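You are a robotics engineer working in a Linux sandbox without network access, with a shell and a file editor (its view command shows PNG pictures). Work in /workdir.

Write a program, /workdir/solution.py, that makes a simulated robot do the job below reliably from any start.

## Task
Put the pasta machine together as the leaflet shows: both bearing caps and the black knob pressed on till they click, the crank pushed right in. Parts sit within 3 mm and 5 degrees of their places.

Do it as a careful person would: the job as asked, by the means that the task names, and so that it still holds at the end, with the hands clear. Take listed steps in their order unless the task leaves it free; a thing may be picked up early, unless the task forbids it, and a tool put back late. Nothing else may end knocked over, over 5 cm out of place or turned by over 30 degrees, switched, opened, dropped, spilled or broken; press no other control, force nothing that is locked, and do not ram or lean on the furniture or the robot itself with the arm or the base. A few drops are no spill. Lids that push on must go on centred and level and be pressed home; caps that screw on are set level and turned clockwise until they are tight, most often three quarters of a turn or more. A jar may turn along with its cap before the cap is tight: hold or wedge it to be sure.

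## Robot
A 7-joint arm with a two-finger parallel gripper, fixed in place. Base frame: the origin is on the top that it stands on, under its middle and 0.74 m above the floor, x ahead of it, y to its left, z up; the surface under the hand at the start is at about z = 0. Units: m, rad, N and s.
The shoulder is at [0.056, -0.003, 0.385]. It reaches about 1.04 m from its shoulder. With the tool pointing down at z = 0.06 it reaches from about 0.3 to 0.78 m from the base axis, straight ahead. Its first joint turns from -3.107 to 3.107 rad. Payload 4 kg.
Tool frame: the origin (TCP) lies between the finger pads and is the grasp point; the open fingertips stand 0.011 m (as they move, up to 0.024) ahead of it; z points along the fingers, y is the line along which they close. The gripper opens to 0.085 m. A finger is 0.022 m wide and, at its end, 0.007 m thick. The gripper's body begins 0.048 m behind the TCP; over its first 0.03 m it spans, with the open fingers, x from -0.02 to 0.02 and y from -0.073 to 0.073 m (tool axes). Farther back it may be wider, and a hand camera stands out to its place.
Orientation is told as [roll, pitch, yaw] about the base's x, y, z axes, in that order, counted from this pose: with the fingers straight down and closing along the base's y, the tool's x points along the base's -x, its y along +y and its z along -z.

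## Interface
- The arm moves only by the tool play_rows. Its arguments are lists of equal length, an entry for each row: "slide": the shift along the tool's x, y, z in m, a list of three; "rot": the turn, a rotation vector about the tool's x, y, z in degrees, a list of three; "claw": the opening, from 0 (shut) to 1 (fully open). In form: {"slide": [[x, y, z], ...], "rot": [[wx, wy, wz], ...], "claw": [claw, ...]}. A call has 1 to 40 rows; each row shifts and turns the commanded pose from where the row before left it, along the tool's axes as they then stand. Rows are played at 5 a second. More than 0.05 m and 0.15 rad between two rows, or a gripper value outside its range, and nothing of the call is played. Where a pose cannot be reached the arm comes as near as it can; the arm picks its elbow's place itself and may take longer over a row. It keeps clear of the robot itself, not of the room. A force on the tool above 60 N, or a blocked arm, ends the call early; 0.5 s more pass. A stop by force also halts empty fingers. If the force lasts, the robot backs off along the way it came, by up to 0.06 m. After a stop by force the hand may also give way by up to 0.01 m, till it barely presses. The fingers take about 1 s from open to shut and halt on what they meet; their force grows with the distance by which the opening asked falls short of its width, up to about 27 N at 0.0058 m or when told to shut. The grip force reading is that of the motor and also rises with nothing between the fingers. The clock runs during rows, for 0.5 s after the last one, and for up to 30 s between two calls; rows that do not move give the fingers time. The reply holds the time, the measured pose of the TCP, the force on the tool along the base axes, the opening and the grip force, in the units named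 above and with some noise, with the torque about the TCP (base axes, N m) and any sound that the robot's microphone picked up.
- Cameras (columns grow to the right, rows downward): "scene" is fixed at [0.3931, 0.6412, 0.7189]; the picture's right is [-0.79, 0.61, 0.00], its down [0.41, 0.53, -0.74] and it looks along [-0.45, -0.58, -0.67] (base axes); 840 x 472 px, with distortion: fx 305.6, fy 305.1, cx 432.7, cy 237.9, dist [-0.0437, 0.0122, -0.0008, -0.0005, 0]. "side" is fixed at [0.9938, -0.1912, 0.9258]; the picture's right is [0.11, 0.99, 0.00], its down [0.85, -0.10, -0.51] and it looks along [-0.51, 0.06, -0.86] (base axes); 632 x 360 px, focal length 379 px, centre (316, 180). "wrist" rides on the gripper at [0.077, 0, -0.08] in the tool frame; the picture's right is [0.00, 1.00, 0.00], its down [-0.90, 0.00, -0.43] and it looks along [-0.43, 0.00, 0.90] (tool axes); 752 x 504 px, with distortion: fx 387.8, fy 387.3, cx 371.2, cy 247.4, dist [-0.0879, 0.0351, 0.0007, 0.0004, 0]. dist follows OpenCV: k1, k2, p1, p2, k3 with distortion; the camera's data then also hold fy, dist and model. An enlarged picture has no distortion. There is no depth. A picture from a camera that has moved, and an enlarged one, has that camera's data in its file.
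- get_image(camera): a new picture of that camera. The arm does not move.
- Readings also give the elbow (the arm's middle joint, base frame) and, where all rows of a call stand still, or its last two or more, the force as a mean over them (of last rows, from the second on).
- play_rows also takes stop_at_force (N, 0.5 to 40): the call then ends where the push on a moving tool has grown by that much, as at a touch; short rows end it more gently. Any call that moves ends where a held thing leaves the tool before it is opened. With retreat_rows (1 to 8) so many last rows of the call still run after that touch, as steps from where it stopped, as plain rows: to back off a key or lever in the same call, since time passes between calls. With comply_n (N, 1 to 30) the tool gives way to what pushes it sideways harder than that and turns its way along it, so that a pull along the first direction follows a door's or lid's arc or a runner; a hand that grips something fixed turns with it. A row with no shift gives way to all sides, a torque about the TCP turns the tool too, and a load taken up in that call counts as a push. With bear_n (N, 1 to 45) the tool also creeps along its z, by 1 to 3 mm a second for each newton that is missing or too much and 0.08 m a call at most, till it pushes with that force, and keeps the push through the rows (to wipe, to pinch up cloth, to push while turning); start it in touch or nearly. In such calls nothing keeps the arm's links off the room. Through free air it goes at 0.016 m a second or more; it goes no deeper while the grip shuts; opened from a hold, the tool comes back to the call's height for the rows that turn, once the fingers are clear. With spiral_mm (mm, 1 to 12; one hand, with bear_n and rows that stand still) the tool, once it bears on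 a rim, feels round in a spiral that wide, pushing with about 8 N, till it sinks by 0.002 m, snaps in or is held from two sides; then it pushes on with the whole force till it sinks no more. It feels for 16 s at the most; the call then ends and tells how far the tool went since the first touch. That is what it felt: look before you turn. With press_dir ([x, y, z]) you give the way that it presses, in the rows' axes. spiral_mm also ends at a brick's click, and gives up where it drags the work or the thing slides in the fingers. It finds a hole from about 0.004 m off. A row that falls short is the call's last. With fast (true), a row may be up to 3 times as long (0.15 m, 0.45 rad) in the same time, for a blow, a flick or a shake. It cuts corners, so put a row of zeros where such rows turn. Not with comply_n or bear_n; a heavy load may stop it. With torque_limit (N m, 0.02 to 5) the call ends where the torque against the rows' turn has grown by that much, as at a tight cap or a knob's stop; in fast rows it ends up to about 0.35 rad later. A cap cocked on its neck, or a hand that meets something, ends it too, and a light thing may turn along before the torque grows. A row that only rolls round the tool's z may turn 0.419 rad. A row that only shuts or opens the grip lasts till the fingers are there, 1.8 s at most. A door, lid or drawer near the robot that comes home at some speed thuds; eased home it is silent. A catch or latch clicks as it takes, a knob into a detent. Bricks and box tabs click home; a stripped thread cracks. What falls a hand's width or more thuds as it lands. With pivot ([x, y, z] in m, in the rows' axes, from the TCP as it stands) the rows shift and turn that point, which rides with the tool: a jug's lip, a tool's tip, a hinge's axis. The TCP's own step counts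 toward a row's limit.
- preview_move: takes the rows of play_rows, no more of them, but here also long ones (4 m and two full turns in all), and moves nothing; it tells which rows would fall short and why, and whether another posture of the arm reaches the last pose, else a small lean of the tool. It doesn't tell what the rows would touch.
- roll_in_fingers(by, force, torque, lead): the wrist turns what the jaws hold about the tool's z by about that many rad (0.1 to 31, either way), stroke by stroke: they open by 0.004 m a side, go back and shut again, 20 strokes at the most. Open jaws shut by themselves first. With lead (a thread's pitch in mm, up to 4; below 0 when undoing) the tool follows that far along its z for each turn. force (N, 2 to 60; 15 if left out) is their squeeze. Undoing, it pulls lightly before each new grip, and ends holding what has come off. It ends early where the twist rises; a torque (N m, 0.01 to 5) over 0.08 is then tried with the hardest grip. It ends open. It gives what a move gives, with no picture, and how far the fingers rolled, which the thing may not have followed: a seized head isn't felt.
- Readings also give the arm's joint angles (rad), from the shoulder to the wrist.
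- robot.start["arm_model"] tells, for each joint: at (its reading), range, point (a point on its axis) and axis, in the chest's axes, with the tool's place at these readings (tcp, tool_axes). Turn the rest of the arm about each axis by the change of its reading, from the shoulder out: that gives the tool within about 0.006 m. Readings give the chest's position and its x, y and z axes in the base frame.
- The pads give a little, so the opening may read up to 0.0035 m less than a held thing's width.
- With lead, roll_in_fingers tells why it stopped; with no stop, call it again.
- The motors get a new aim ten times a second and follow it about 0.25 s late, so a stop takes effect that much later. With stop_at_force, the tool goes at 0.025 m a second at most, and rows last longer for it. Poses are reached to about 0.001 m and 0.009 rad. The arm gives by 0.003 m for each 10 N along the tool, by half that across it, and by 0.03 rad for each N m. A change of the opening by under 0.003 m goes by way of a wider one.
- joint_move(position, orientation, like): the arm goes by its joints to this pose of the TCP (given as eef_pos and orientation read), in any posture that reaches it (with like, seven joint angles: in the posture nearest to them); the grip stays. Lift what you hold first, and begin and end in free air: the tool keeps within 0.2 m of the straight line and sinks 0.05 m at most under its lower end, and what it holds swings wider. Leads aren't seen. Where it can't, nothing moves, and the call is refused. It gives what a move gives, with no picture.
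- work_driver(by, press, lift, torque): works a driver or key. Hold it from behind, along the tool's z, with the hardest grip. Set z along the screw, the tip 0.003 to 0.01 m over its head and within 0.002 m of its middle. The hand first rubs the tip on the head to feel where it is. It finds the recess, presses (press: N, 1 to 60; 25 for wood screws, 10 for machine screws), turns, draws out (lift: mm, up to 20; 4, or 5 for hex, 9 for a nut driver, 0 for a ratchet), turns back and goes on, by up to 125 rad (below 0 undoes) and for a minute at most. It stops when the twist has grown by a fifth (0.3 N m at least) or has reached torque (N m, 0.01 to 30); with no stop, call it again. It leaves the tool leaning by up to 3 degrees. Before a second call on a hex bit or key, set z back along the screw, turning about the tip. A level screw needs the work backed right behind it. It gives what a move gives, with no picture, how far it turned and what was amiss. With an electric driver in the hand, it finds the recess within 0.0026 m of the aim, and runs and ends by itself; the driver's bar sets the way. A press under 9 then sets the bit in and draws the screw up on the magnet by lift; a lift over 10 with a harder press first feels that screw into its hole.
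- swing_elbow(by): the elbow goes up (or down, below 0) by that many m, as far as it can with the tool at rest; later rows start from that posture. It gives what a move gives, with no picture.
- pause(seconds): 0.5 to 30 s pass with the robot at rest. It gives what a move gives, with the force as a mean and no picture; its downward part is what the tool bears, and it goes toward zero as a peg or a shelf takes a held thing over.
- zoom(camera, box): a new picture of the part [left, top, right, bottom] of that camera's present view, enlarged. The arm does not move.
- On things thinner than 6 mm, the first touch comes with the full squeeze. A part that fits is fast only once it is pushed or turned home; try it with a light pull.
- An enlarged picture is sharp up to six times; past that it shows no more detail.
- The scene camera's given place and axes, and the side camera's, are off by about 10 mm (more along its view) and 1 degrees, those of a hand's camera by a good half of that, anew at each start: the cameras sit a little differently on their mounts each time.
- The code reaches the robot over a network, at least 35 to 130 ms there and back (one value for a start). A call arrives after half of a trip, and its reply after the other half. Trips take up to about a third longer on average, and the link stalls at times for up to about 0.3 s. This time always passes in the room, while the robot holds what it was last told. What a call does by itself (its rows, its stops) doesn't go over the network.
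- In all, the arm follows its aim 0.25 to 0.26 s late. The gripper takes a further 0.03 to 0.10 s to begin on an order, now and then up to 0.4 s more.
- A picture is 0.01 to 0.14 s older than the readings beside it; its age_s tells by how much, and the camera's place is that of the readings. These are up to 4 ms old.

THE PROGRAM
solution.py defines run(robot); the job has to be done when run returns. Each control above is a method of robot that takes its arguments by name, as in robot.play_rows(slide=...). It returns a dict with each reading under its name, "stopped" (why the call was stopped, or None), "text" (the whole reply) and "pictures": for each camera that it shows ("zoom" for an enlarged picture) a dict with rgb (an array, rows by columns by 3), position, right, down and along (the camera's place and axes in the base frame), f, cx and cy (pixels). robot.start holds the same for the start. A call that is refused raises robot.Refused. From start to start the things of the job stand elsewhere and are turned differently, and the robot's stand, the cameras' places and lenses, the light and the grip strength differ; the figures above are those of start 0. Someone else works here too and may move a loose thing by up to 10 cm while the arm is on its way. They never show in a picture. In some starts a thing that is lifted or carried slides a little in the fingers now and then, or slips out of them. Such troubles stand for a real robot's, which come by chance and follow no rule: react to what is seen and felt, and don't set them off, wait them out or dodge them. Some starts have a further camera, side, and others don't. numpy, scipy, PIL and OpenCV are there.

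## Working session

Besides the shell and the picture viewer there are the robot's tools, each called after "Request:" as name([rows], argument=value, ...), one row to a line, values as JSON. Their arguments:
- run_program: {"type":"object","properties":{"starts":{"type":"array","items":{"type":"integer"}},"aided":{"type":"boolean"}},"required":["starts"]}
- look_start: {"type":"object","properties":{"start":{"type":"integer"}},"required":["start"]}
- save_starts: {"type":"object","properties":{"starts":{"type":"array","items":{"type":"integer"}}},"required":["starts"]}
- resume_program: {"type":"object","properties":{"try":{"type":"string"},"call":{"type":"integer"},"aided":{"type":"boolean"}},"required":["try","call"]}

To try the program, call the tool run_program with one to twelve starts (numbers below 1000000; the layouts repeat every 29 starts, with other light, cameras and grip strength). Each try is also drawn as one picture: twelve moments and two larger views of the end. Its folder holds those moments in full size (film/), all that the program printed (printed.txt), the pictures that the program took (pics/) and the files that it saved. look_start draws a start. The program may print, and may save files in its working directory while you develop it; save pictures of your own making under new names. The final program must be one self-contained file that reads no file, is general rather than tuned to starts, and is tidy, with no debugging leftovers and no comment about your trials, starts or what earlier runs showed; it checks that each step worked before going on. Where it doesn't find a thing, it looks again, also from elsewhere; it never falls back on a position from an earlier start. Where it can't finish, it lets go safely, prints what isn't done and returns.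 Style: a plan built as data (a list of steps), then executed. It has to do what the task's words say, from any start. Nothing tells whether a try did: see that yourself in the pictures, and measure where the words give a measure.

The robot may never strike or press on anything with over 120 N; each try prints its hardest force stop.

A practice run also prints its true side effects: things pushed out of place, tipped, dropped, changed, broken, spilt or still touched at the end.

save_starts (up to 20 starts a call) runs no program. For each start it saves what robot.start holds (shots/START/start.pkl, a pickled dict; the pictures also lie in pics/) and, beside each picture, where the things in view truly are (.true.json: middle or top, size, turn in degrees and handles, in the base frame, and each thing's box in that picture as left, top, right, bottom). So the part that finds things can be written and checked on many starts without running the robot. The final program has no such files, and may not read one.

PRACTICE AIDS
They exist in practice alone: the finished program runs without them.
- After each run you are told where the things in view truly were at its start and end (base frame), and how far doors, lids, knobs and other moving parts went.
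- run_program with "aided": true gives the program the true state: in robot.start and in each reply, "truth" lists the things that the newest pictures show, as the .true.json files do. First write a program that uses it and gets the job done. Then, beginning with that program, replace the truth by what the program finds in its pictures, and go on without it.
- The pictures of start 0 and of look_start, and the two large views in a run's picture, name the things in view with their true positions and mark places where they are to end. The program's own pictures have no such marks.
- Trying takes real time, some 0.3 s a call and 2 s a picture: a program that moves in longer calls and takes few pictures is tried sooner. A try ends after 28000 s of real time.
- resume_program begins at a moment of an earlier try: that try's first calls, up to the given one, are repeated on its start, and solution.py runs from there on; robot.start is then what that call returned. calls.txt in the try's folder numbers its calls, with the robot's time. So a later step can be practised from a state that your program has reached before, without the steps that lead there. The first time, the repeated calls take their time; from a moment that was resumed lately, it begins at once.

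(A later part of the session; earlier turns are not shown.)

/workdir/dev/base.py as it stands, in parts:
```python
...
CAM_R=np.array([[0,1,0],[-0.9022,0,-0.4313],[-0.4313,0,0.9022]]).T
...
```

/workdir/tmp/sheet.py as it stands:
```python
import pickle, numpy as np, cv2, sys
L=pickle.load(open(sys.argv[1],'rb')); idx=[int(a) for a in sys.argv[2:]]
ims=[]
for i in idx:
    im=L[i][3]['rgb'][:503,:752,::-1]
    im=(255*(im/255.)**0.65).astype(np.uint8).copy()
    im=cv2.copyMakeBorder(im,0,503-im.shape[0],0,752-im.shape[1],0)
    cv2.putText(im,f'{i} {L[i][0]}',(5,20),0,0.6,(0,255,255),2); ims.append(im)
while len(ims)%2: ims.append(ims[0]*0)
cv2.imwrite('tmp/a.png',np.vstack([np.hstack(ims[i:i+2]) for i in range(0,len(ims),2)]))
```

```bash
cd /workdir; python3 tmp/sheet.py runs/006_start0/log.pkl 1 11 13 15 29 19; cp tmp/a.png tmp/b.png;  python3 tmp/sheet.py runs/006_start0/log.pkl 83 85 87 91 95 99; cp tmp/a.png tmp/c.png; python3 tmp/sheet.py runs/006_start0/log.pkl 41 53 57 65 119 121
```

```text
(no output)
```

View /workdir/tmp/b.png

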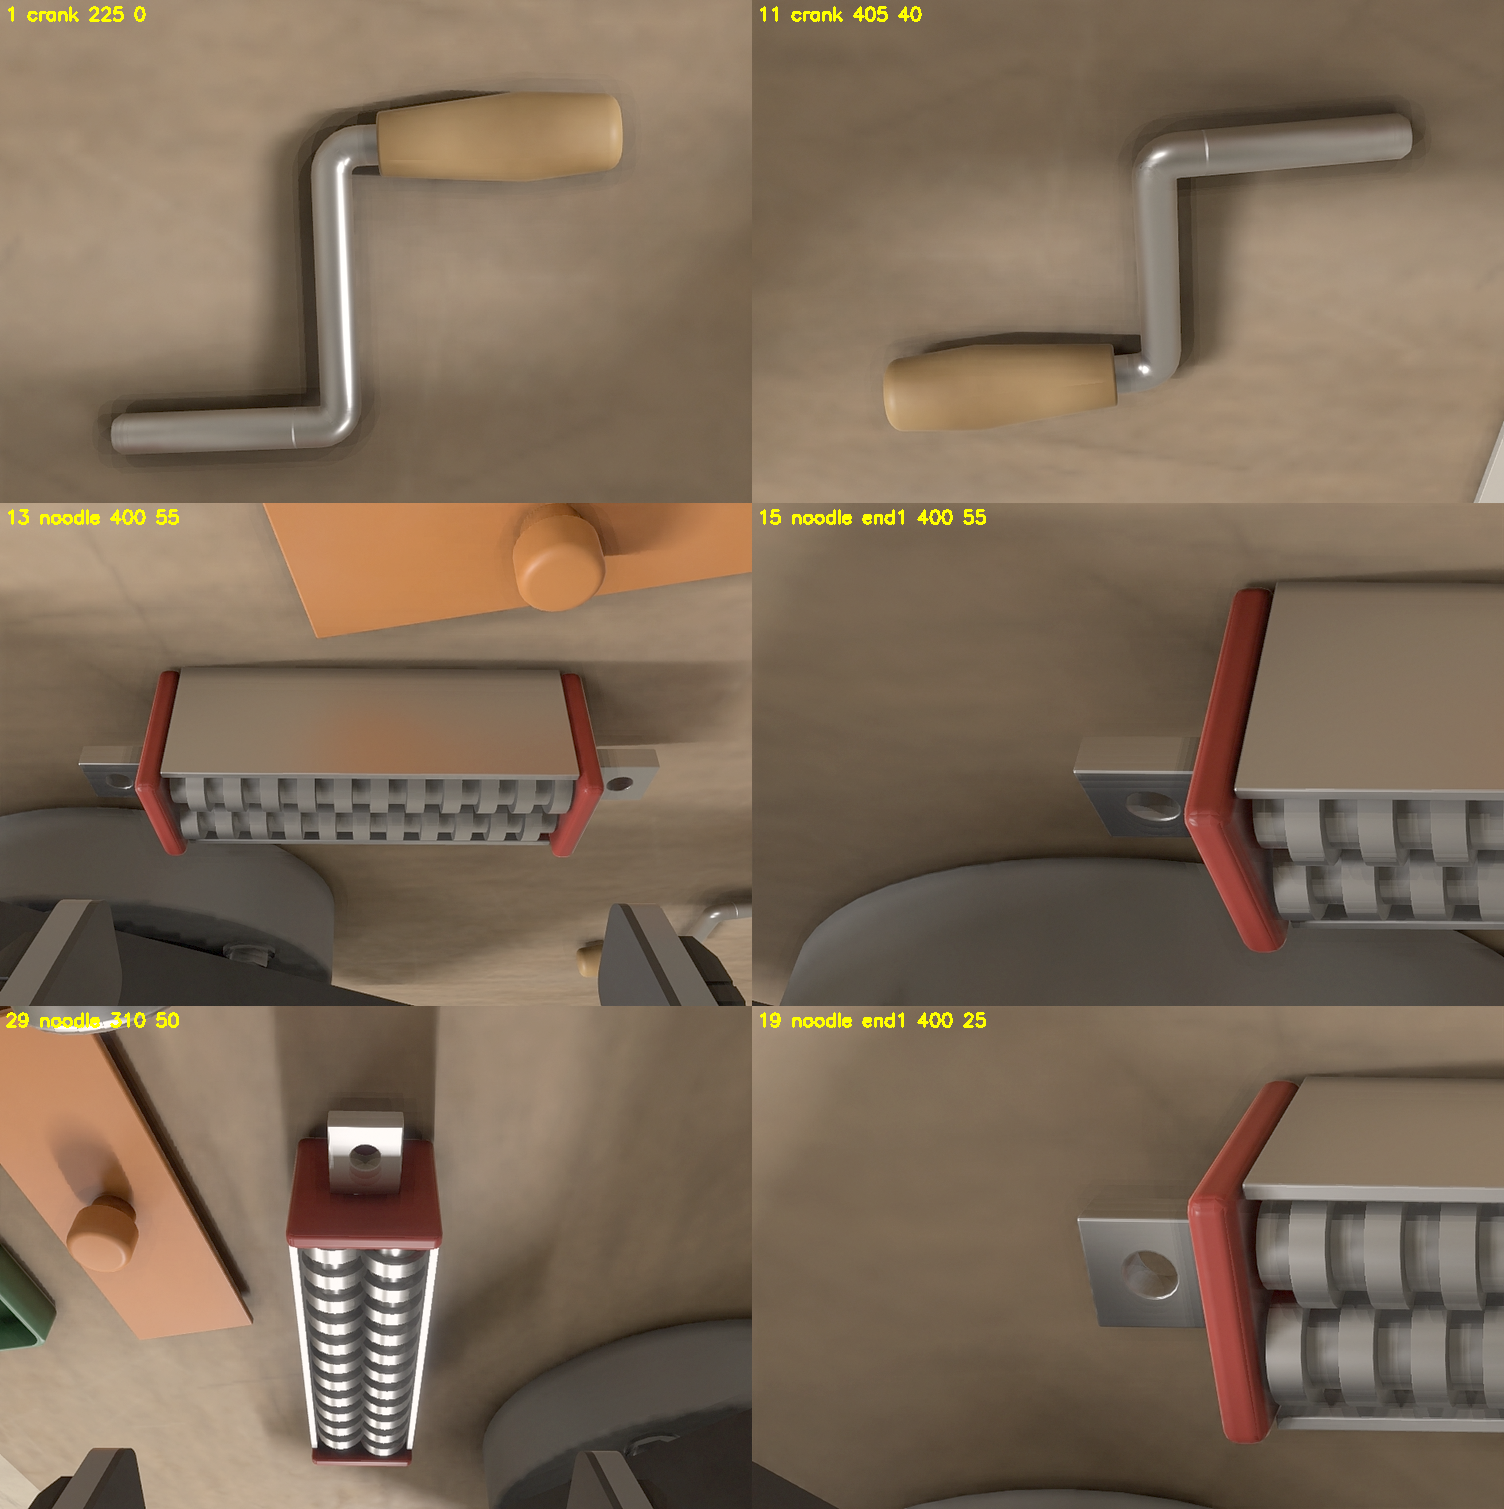

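View /workdir/tmp/c.png

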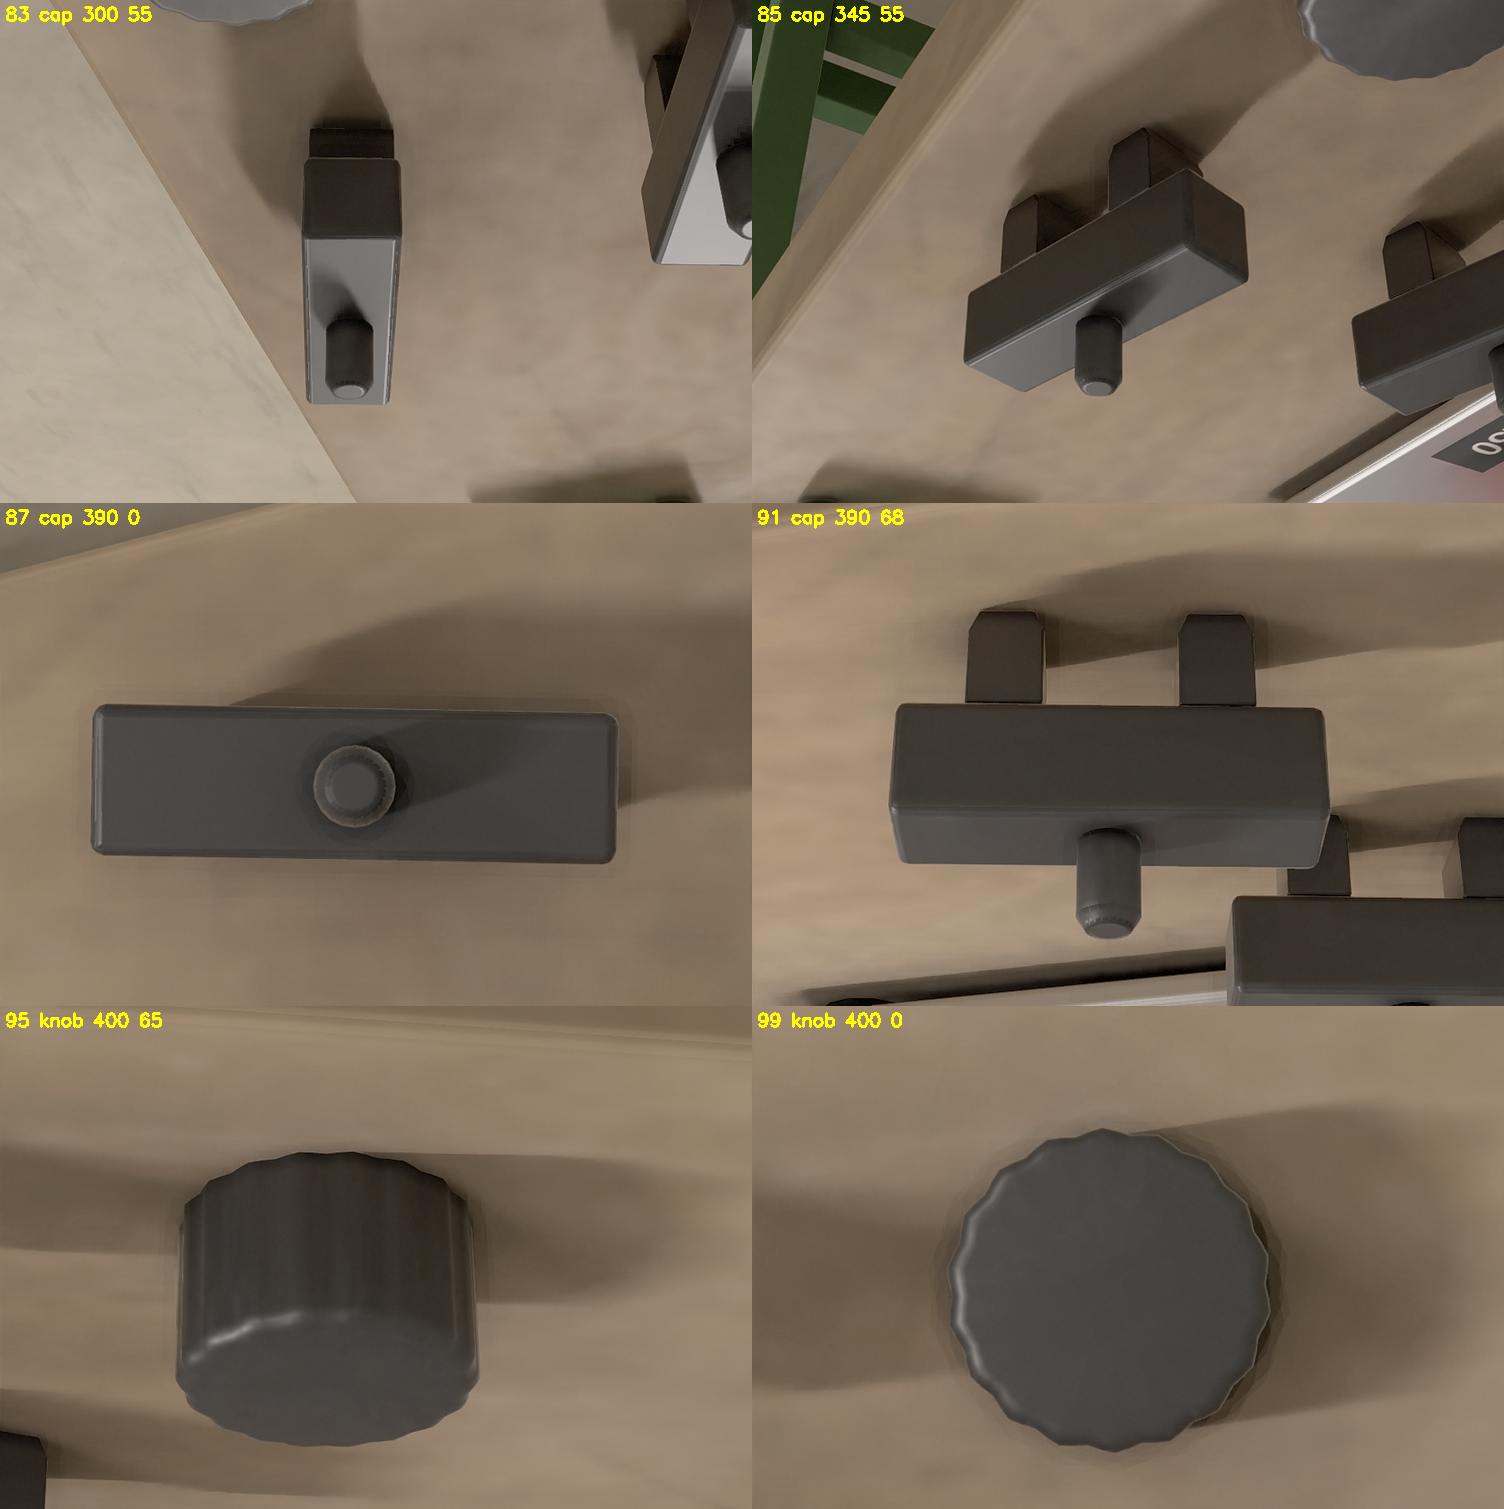

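View /workdir/tmp/a.png

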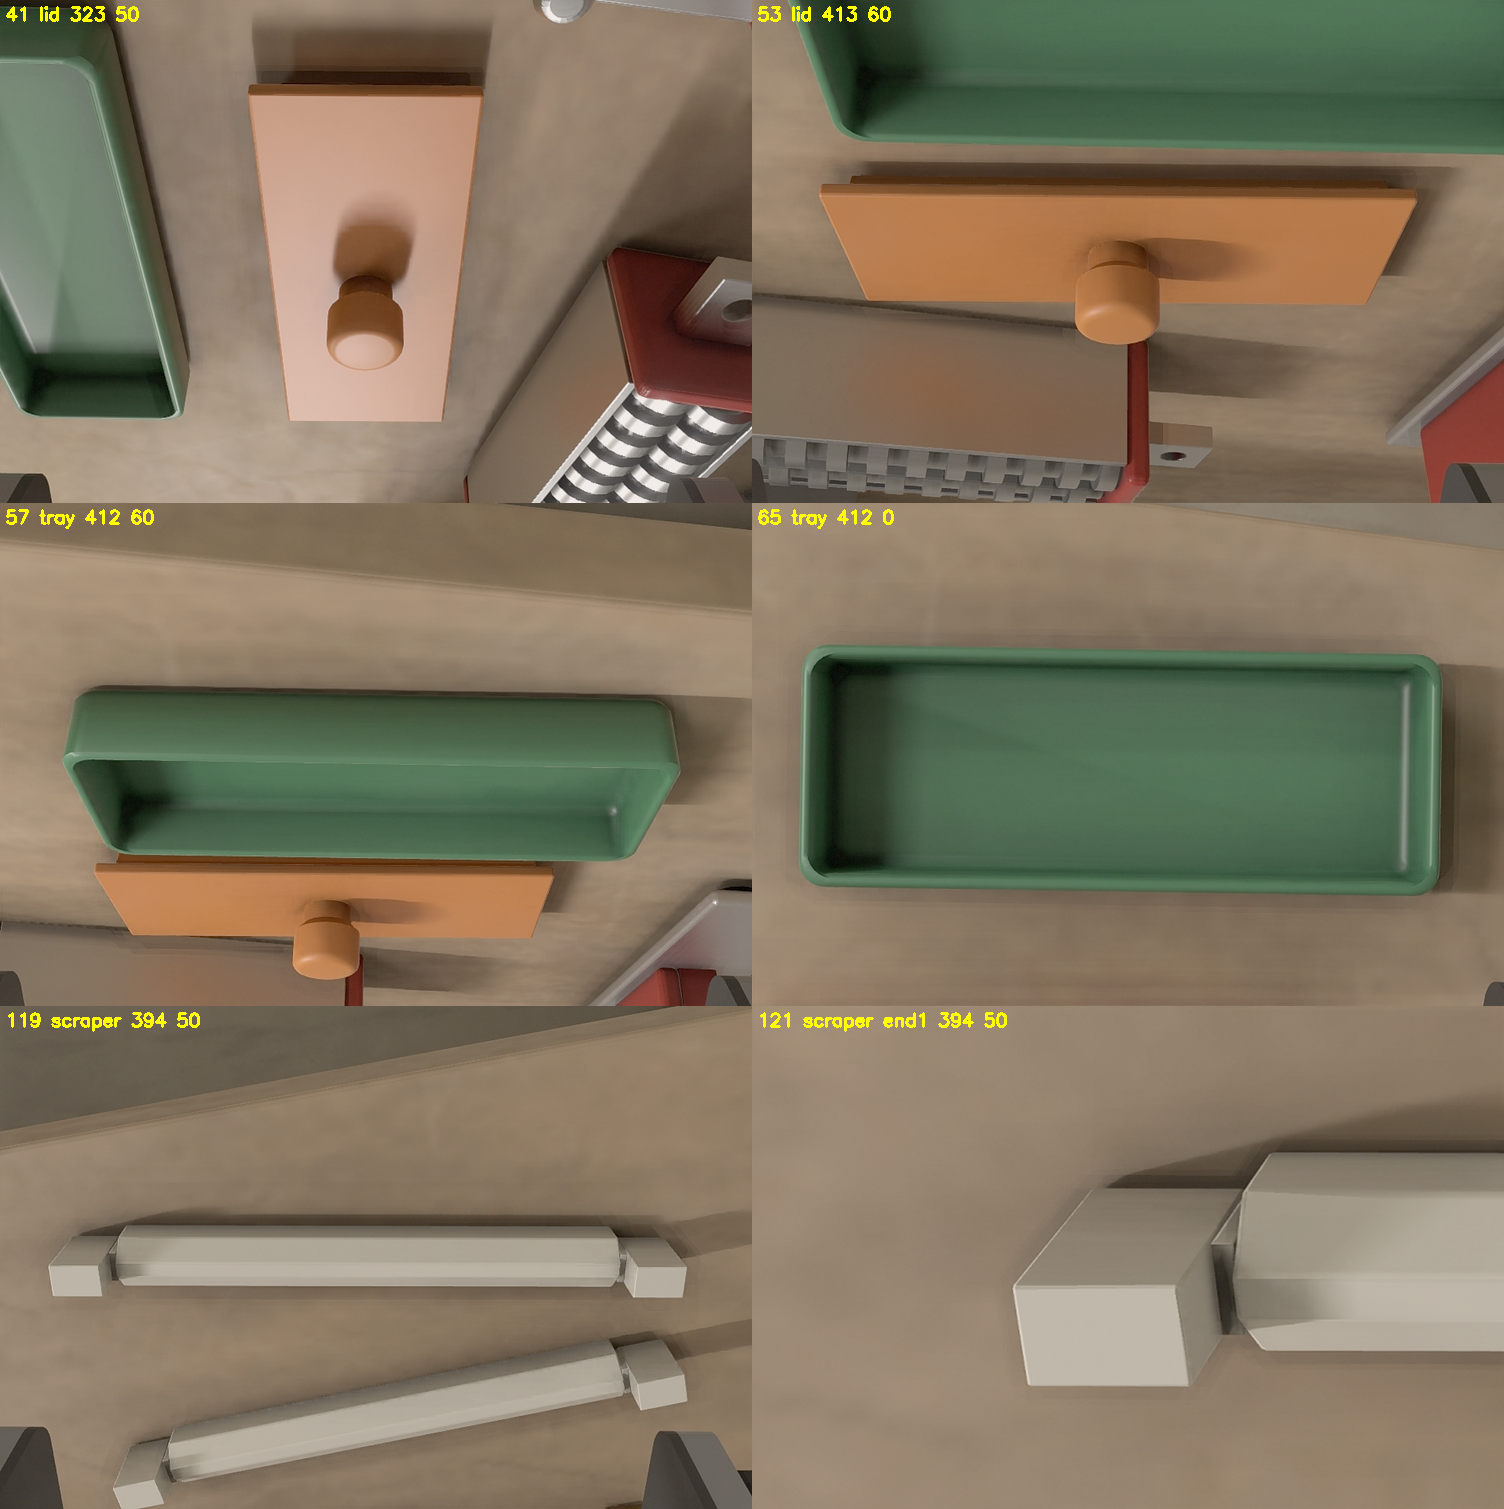

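```bash
cd /workdir; python3 tmp/sheet.py runs/006_start0/log.pkl 129 112 139 133 155 161; cp tmp/a.png tmp/b.png;  python3 tmp/sheet.py runs/006_start0/log.pkl 169 170 175 181 183 185
```

```text
(no output)
```

View /workdir/tmp/b.png

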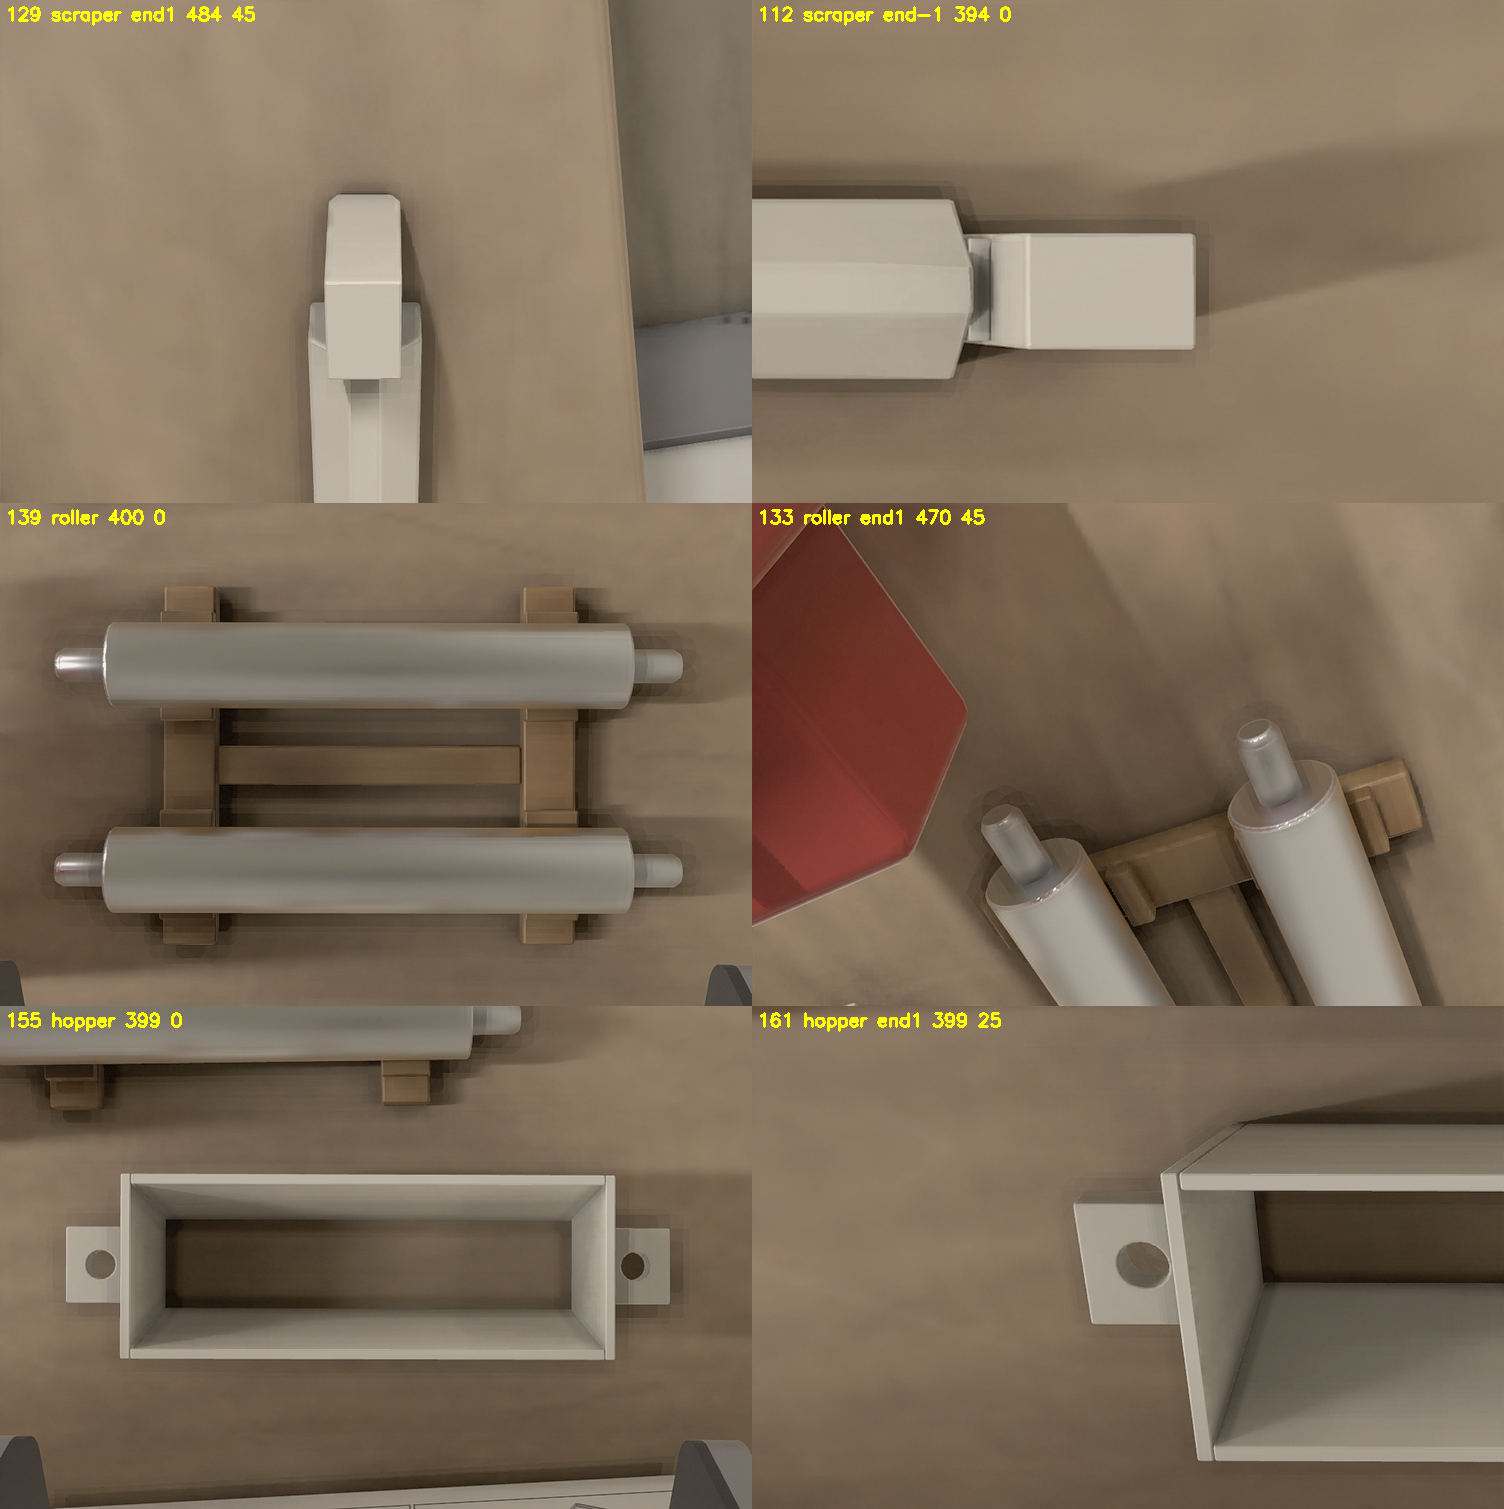

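View /workdir/tmp/a.png

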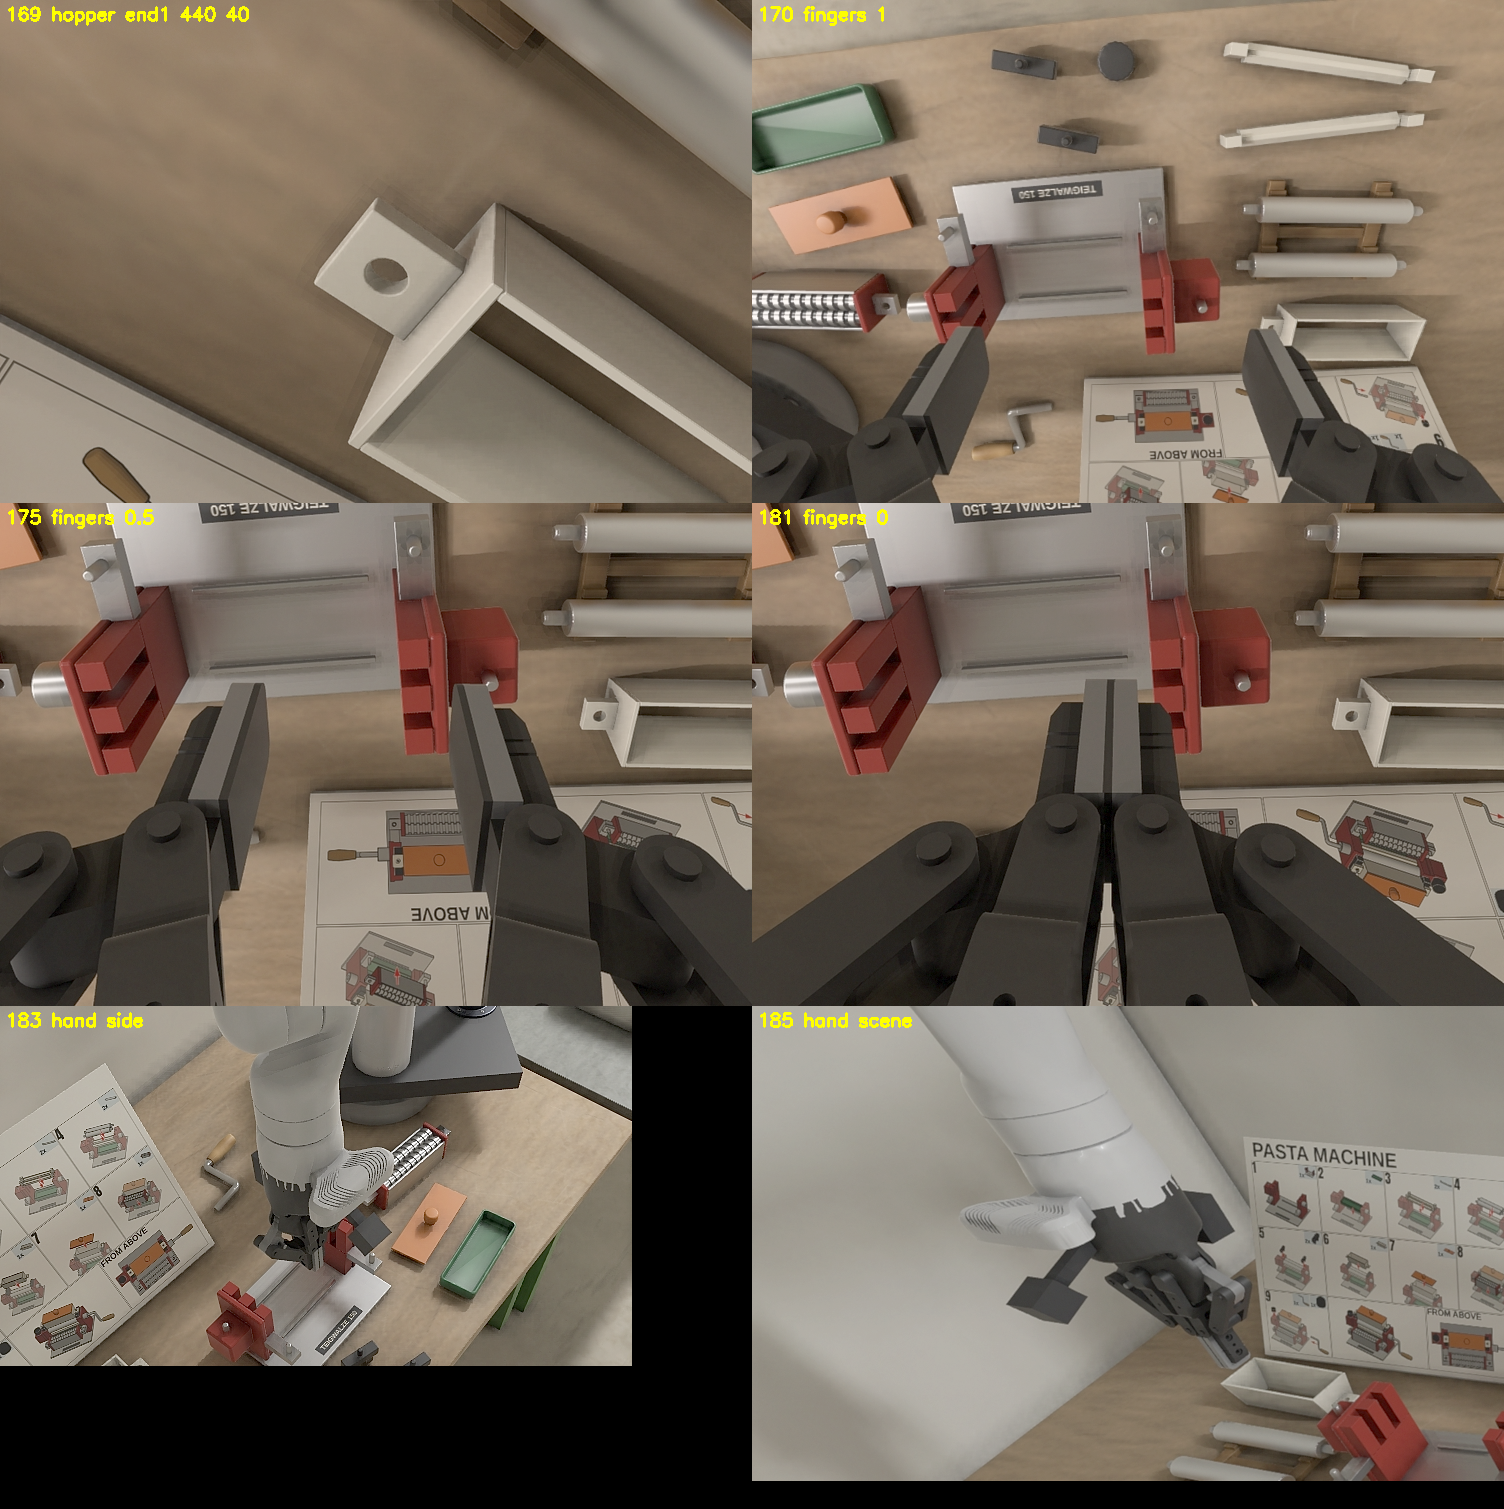

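```bash
cd /workdir; cat > tmp/ba.py <<'E'
import pickle, numpy as np, cv2, sys
from scipy.spatial.transform import Rotation as Rot
from scipy.optimize import least_squares
np.set_printoptions(precision=4,suppress=True,linewidth=200)
L=pickle.load(open('runs/005_start0/log.pkl','rb'))+pickle.load(open('runs/006_start0/log.pkl','rb'))[:170]
V=[l for l in L if l[1]=='full']
sift=cv2.SIFT_create(1500,contrastThreshold=0.02)
def orth(M):
    U,_,W=np.linalg.svd(M); return U@W
mask=np.full((504,752),255,np.uint8); cv2.fillPoly(mask,[np.array([[0,420],[130,380],[195,315],[250,315],[250,504],[0,504]]),np.array([[752,420],[620,380],[540,315],[485,315],[485,504],[752,504]])],0)
F=[]
for tag,k,(p,R),c in V:
    g=cv2.cvtColor(c['rgb'],cv2.COLOR_RGB2GRAY)
    kp,d=sift.detectAndCompute(g,mask)
    u=np.array([q.pt for q in kp])
    F.append((u,d))
pickle.dump(F,open('tmp/sift.pkl','wb'))
def norm(c,u,off):
    K=np.array([[c['f'],0,c['cx']+off],[0,c['fy'],c['cy']+off],[0,0,1]])
    return cv2.undistortPointsIter(u[:,None].astype(np.float64),K,np.array(c['dist']),None,None,(3,30,1e-9))[:,0]
bf=cv2.BFMatcher()
P=[];
C=[(v[3]['position'],orth(np.array([v[3]['right'],v[3]['down'],v[3]['along']]).T)) for v in V]
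N=[norm(v[3],f[0],-0.25) for v,f in zip(V,F)]
def ray(C,i,n): 
    d=np.c_[n,np.ones(len(n))]@C[i][1].T; return d/np.linalg.norm(d,axis=1)[:,None]
def gap(o1,d1,o2,d2):
    n=np.cross(d1,d2); nn=np.linalg.norm(n,axis=1); b=o2-o1
    t1=np.einsum('ij,ij->i',np.cross(b,d2),n)/nn**2; t2=np.einsum('ij,ij->i',np.cross(b,d1),n)/nn**2
    return (n@b)/nn,t1,t2
for i in range(len(V)):
    for j in range(i+1,len(V)):
        if np.linalg.norm(C[i][0]-C[j][0])>0.3 or np.linalg.norm(C[i][0]-C[j][0])<0.02: continue
        m=[a for a,b in bf.knnMatch(F[i][1],F[j][1],k=2) if a.distance<0.65*b.distance]
        if len(m)<10: continue
        a=np.array([x.queryIdx for x in m]); b=np.array([x.trainIdx for x in m])
        g,t1,t2=gap(C[i][0],ray(C,i,N[i][a]),C[j][0],ray(C,j,N[j][b]))
        ok=(np.abs(g)<0.025)&(t1>0.1)&(t2>0.1)&(t1<0.7)&(t2<0.7)
        if ok.sum()>=8: P.append((i,j,a[ok],b[ok]))
print(len(P),sum(len(p[2]) for p in P))
def res(Cs):
    out=[]
    for i,j,a,b in P:
        g,t1,t2=gap(Cs[i][0],ray(Cs,i,N[i][a]),Cs[j][0],ray(Cs,j,N[j][b]))
        out.append(g/np.hypot(t1,t2)*387)
    return np.concatenate(out)
CAM_P=np.array([0.077,0,-0.08]); CAM_R=orth(np.array([[0,1,0],[-0.9026,0,-0.4305],[-0.4305,0,0.9026]]).T)
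C2=[(p+R@CAM_P,R@CAM_R) for _,_,(p,R),_ in V]
for name,B in (('given',C),('eef',C2)):
    def f(x):
        dR=Rot.from_rotvec(x[3:6]).as_matrix()
        return res([(o+R@x[:3],R@dR) for o,R in B])
    s=least_squares(f,np.zeros(6),loss='soft_l1',f_scale=0.5,x_scale=0.01)
    s=least_squares(f,s.x,loss='cauchy',f_scale=0.3,x_scale=0.01)
    print(name,s.x,np.median(np.abs(s.fun)))
    if name=='given': pickle.dump(s.x,open('tmp/he0.pkl','wb'))
E
time python3 tmp/ba.py
```

```text
354 11233
given [ 0.0014 -0.0027 -0.0102  0.005   0.0054 -0.0065] 0.4152731139016576
eef [ 0.0014 -0.0026 -0.01    0.0054  0.0048 -0.0073] 0.3625487864515162
real	0m16.330s
user	0m23.866s
sys	0m0.780s
```

```bash
cd /workdir; cat > tmp/tri.py <<'E'
import pickle, numpy as np, cv2
from scipy.spatial.transform import Rotation as Rot
np.set_printoptions(precision=1,suppress=True,linewidth=200)
L5=pickle.load(open('/workdir/runs/005_start0/log.pkl','rb')); L6=pickle.load(open('/workdir/runs/006_start0/log.pkl','rb'))
he=pickle.load(open('/workdir/tmp/he0.pkl','rb'))
def orth(M):
    U,_,W=np.linalg.svd(M); return U@W
def cam(c):
    R=orth(np.array([c['right'],c['down'],c['along']]).T)
    return c['position']+R@he[:3], R@Rot.from_rotvec(he[3:]).as_matrix()
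def tri(L,obs,org,yaw,z=None):
    A=np.zeros((3,3));b=np.zeros(3)
    for i,u,v in obs:
        c=L[i][3]; o,R=cam(c); u%=752; v%=503
        d=R@[(u-c['cx'])/c['f'],(v-c['cy'])/c['f'],1]; d/=np.linalg.norm(d)
        M=np.eye(3)-np.outer(d,d); A+=M;b+=M@o
    X=np.linalg.solve(A,b) if z is None else o+d*(z/1000-o[2])/d[2]
    return Rot.from_euler('z',-yaw,degrees=True).apply(X-[*org,0])*1000
if __name__=='__main__':
    f=lambda n,*o,z=None: print(n,tri(L5,o,(0.455,-0.172),135,z))
    f('knob post front inner',(22,339,376),(58,389,668),(66,390,357))
    f('knob post back inner',(22,665,378),(58,64,668),(66,58,357))
    f('knob post front outer',(22,339,307),(58,389,739))
    f('slot',(22,415,377),(58,313,668),(66,310,357))
    f('slot',(22,466,377),(58,263,668),(66,263,357))
    f('slot floor',(22,415,421),(58,313,621),(66,313,166))
    f('crank post front inner',(23,1084,193),(59,1147,852),(31,332,1380))
    f('crank post back inner',(23,1429,193),(59,799,852),(31,671,1381))
    f('crank post front outer',(23,1084,266),(59,1147,781))
    f('spindle',(22,499,174),(58,229,873),(46,371,918),(34,470,1329))
    f('pin knob',(22,198,355),(58,529,686),(66,538,256),(46,290,702))
    f('pin crank',(23,933,202),(59,1297,841),(31,180,1269),(67,1278,302))
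    f('arm corner knob inner',(22,165,410),(58,562,632),(66,586,168))
    f('arm corner knob outer',(22,164,337),(58,564,706))
    f('arm low corner knob inner',(66,584,129),(46,244,579))
    f('knob block corner',(22,405,124),(58,324,922),(46,447,848))
    f('knob block corner',(22,588,124),(58,142,922))
    f('knob block low',(46,415,720),(34,440,1196))
    f('socket',(55,1054,1241),(67,1035,210))
    f('plate corner',(55,1365,1095),(67,1350,88),(51,1283,1052))
    f('plate corner',(55,925,1210),(67,791,84))
    f('label',(55,1370,1257),(51,1382,1175))
    f('label',(34,120,1196),z=6); f('label',(34,143,1218),z=6); f('label',(55,1398,1428),z=6)
    f('rail end',(34,242,1272),(46,123,590)); f('rail end',(46,100,708),z=8)
    f('back plate',(22,333,285),(58,397,757))
E
python3 tmp/tri.py
```

```text
knob post front inner [-68.6 -16.9 113.4]
knob post back inner [-68.7  54.6 114. ]
knob post front outer [-102.5  -20.2   53. ]
slot [-68.6  -0.  113.6]
slot [-68.6  10.8 113.6]
slot floor [-68.8   0.2  65.8]
crank post front inner [ 85.2 -16.6 113.2]
crank post back inner [ 84.7  54.9 113.2]
crank post front outer [112.  -18.5  79.8]
spindle [-117.4   18.7  104.1]
pin knob [-81.  -53.   81.9]
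pin crank [ 97.3 -52.9  81.7]
arm corner knob inner [-71.6 -64.6  63.9]
arm corner knob outer [-105.4  -75.1   11.5]
arm low corner knob inner [-71.  -65.4  53.6]
knob block corner [-133.4   -2.8   93.6]
knob block corner [-174.    52.8    4.5]
knob block low [-135.1   -0.3   51. ]
socket [133.1   5.8  94.8]
plate corner [112.1 -80.2   8.8]
plate corner [111.3  77.9   7.8]
label [ 52.8 -73.8  11.4]
label [-36.6 -71.8   6. ]
label [-36.5 -58.2   6. ]
label [-42.  -73.6   6. ]
rail end [-52.  -12.   12.5]
rail end [-53.5  57.    8. ]
back plate [-135.4  -27.3  -32.5]
```

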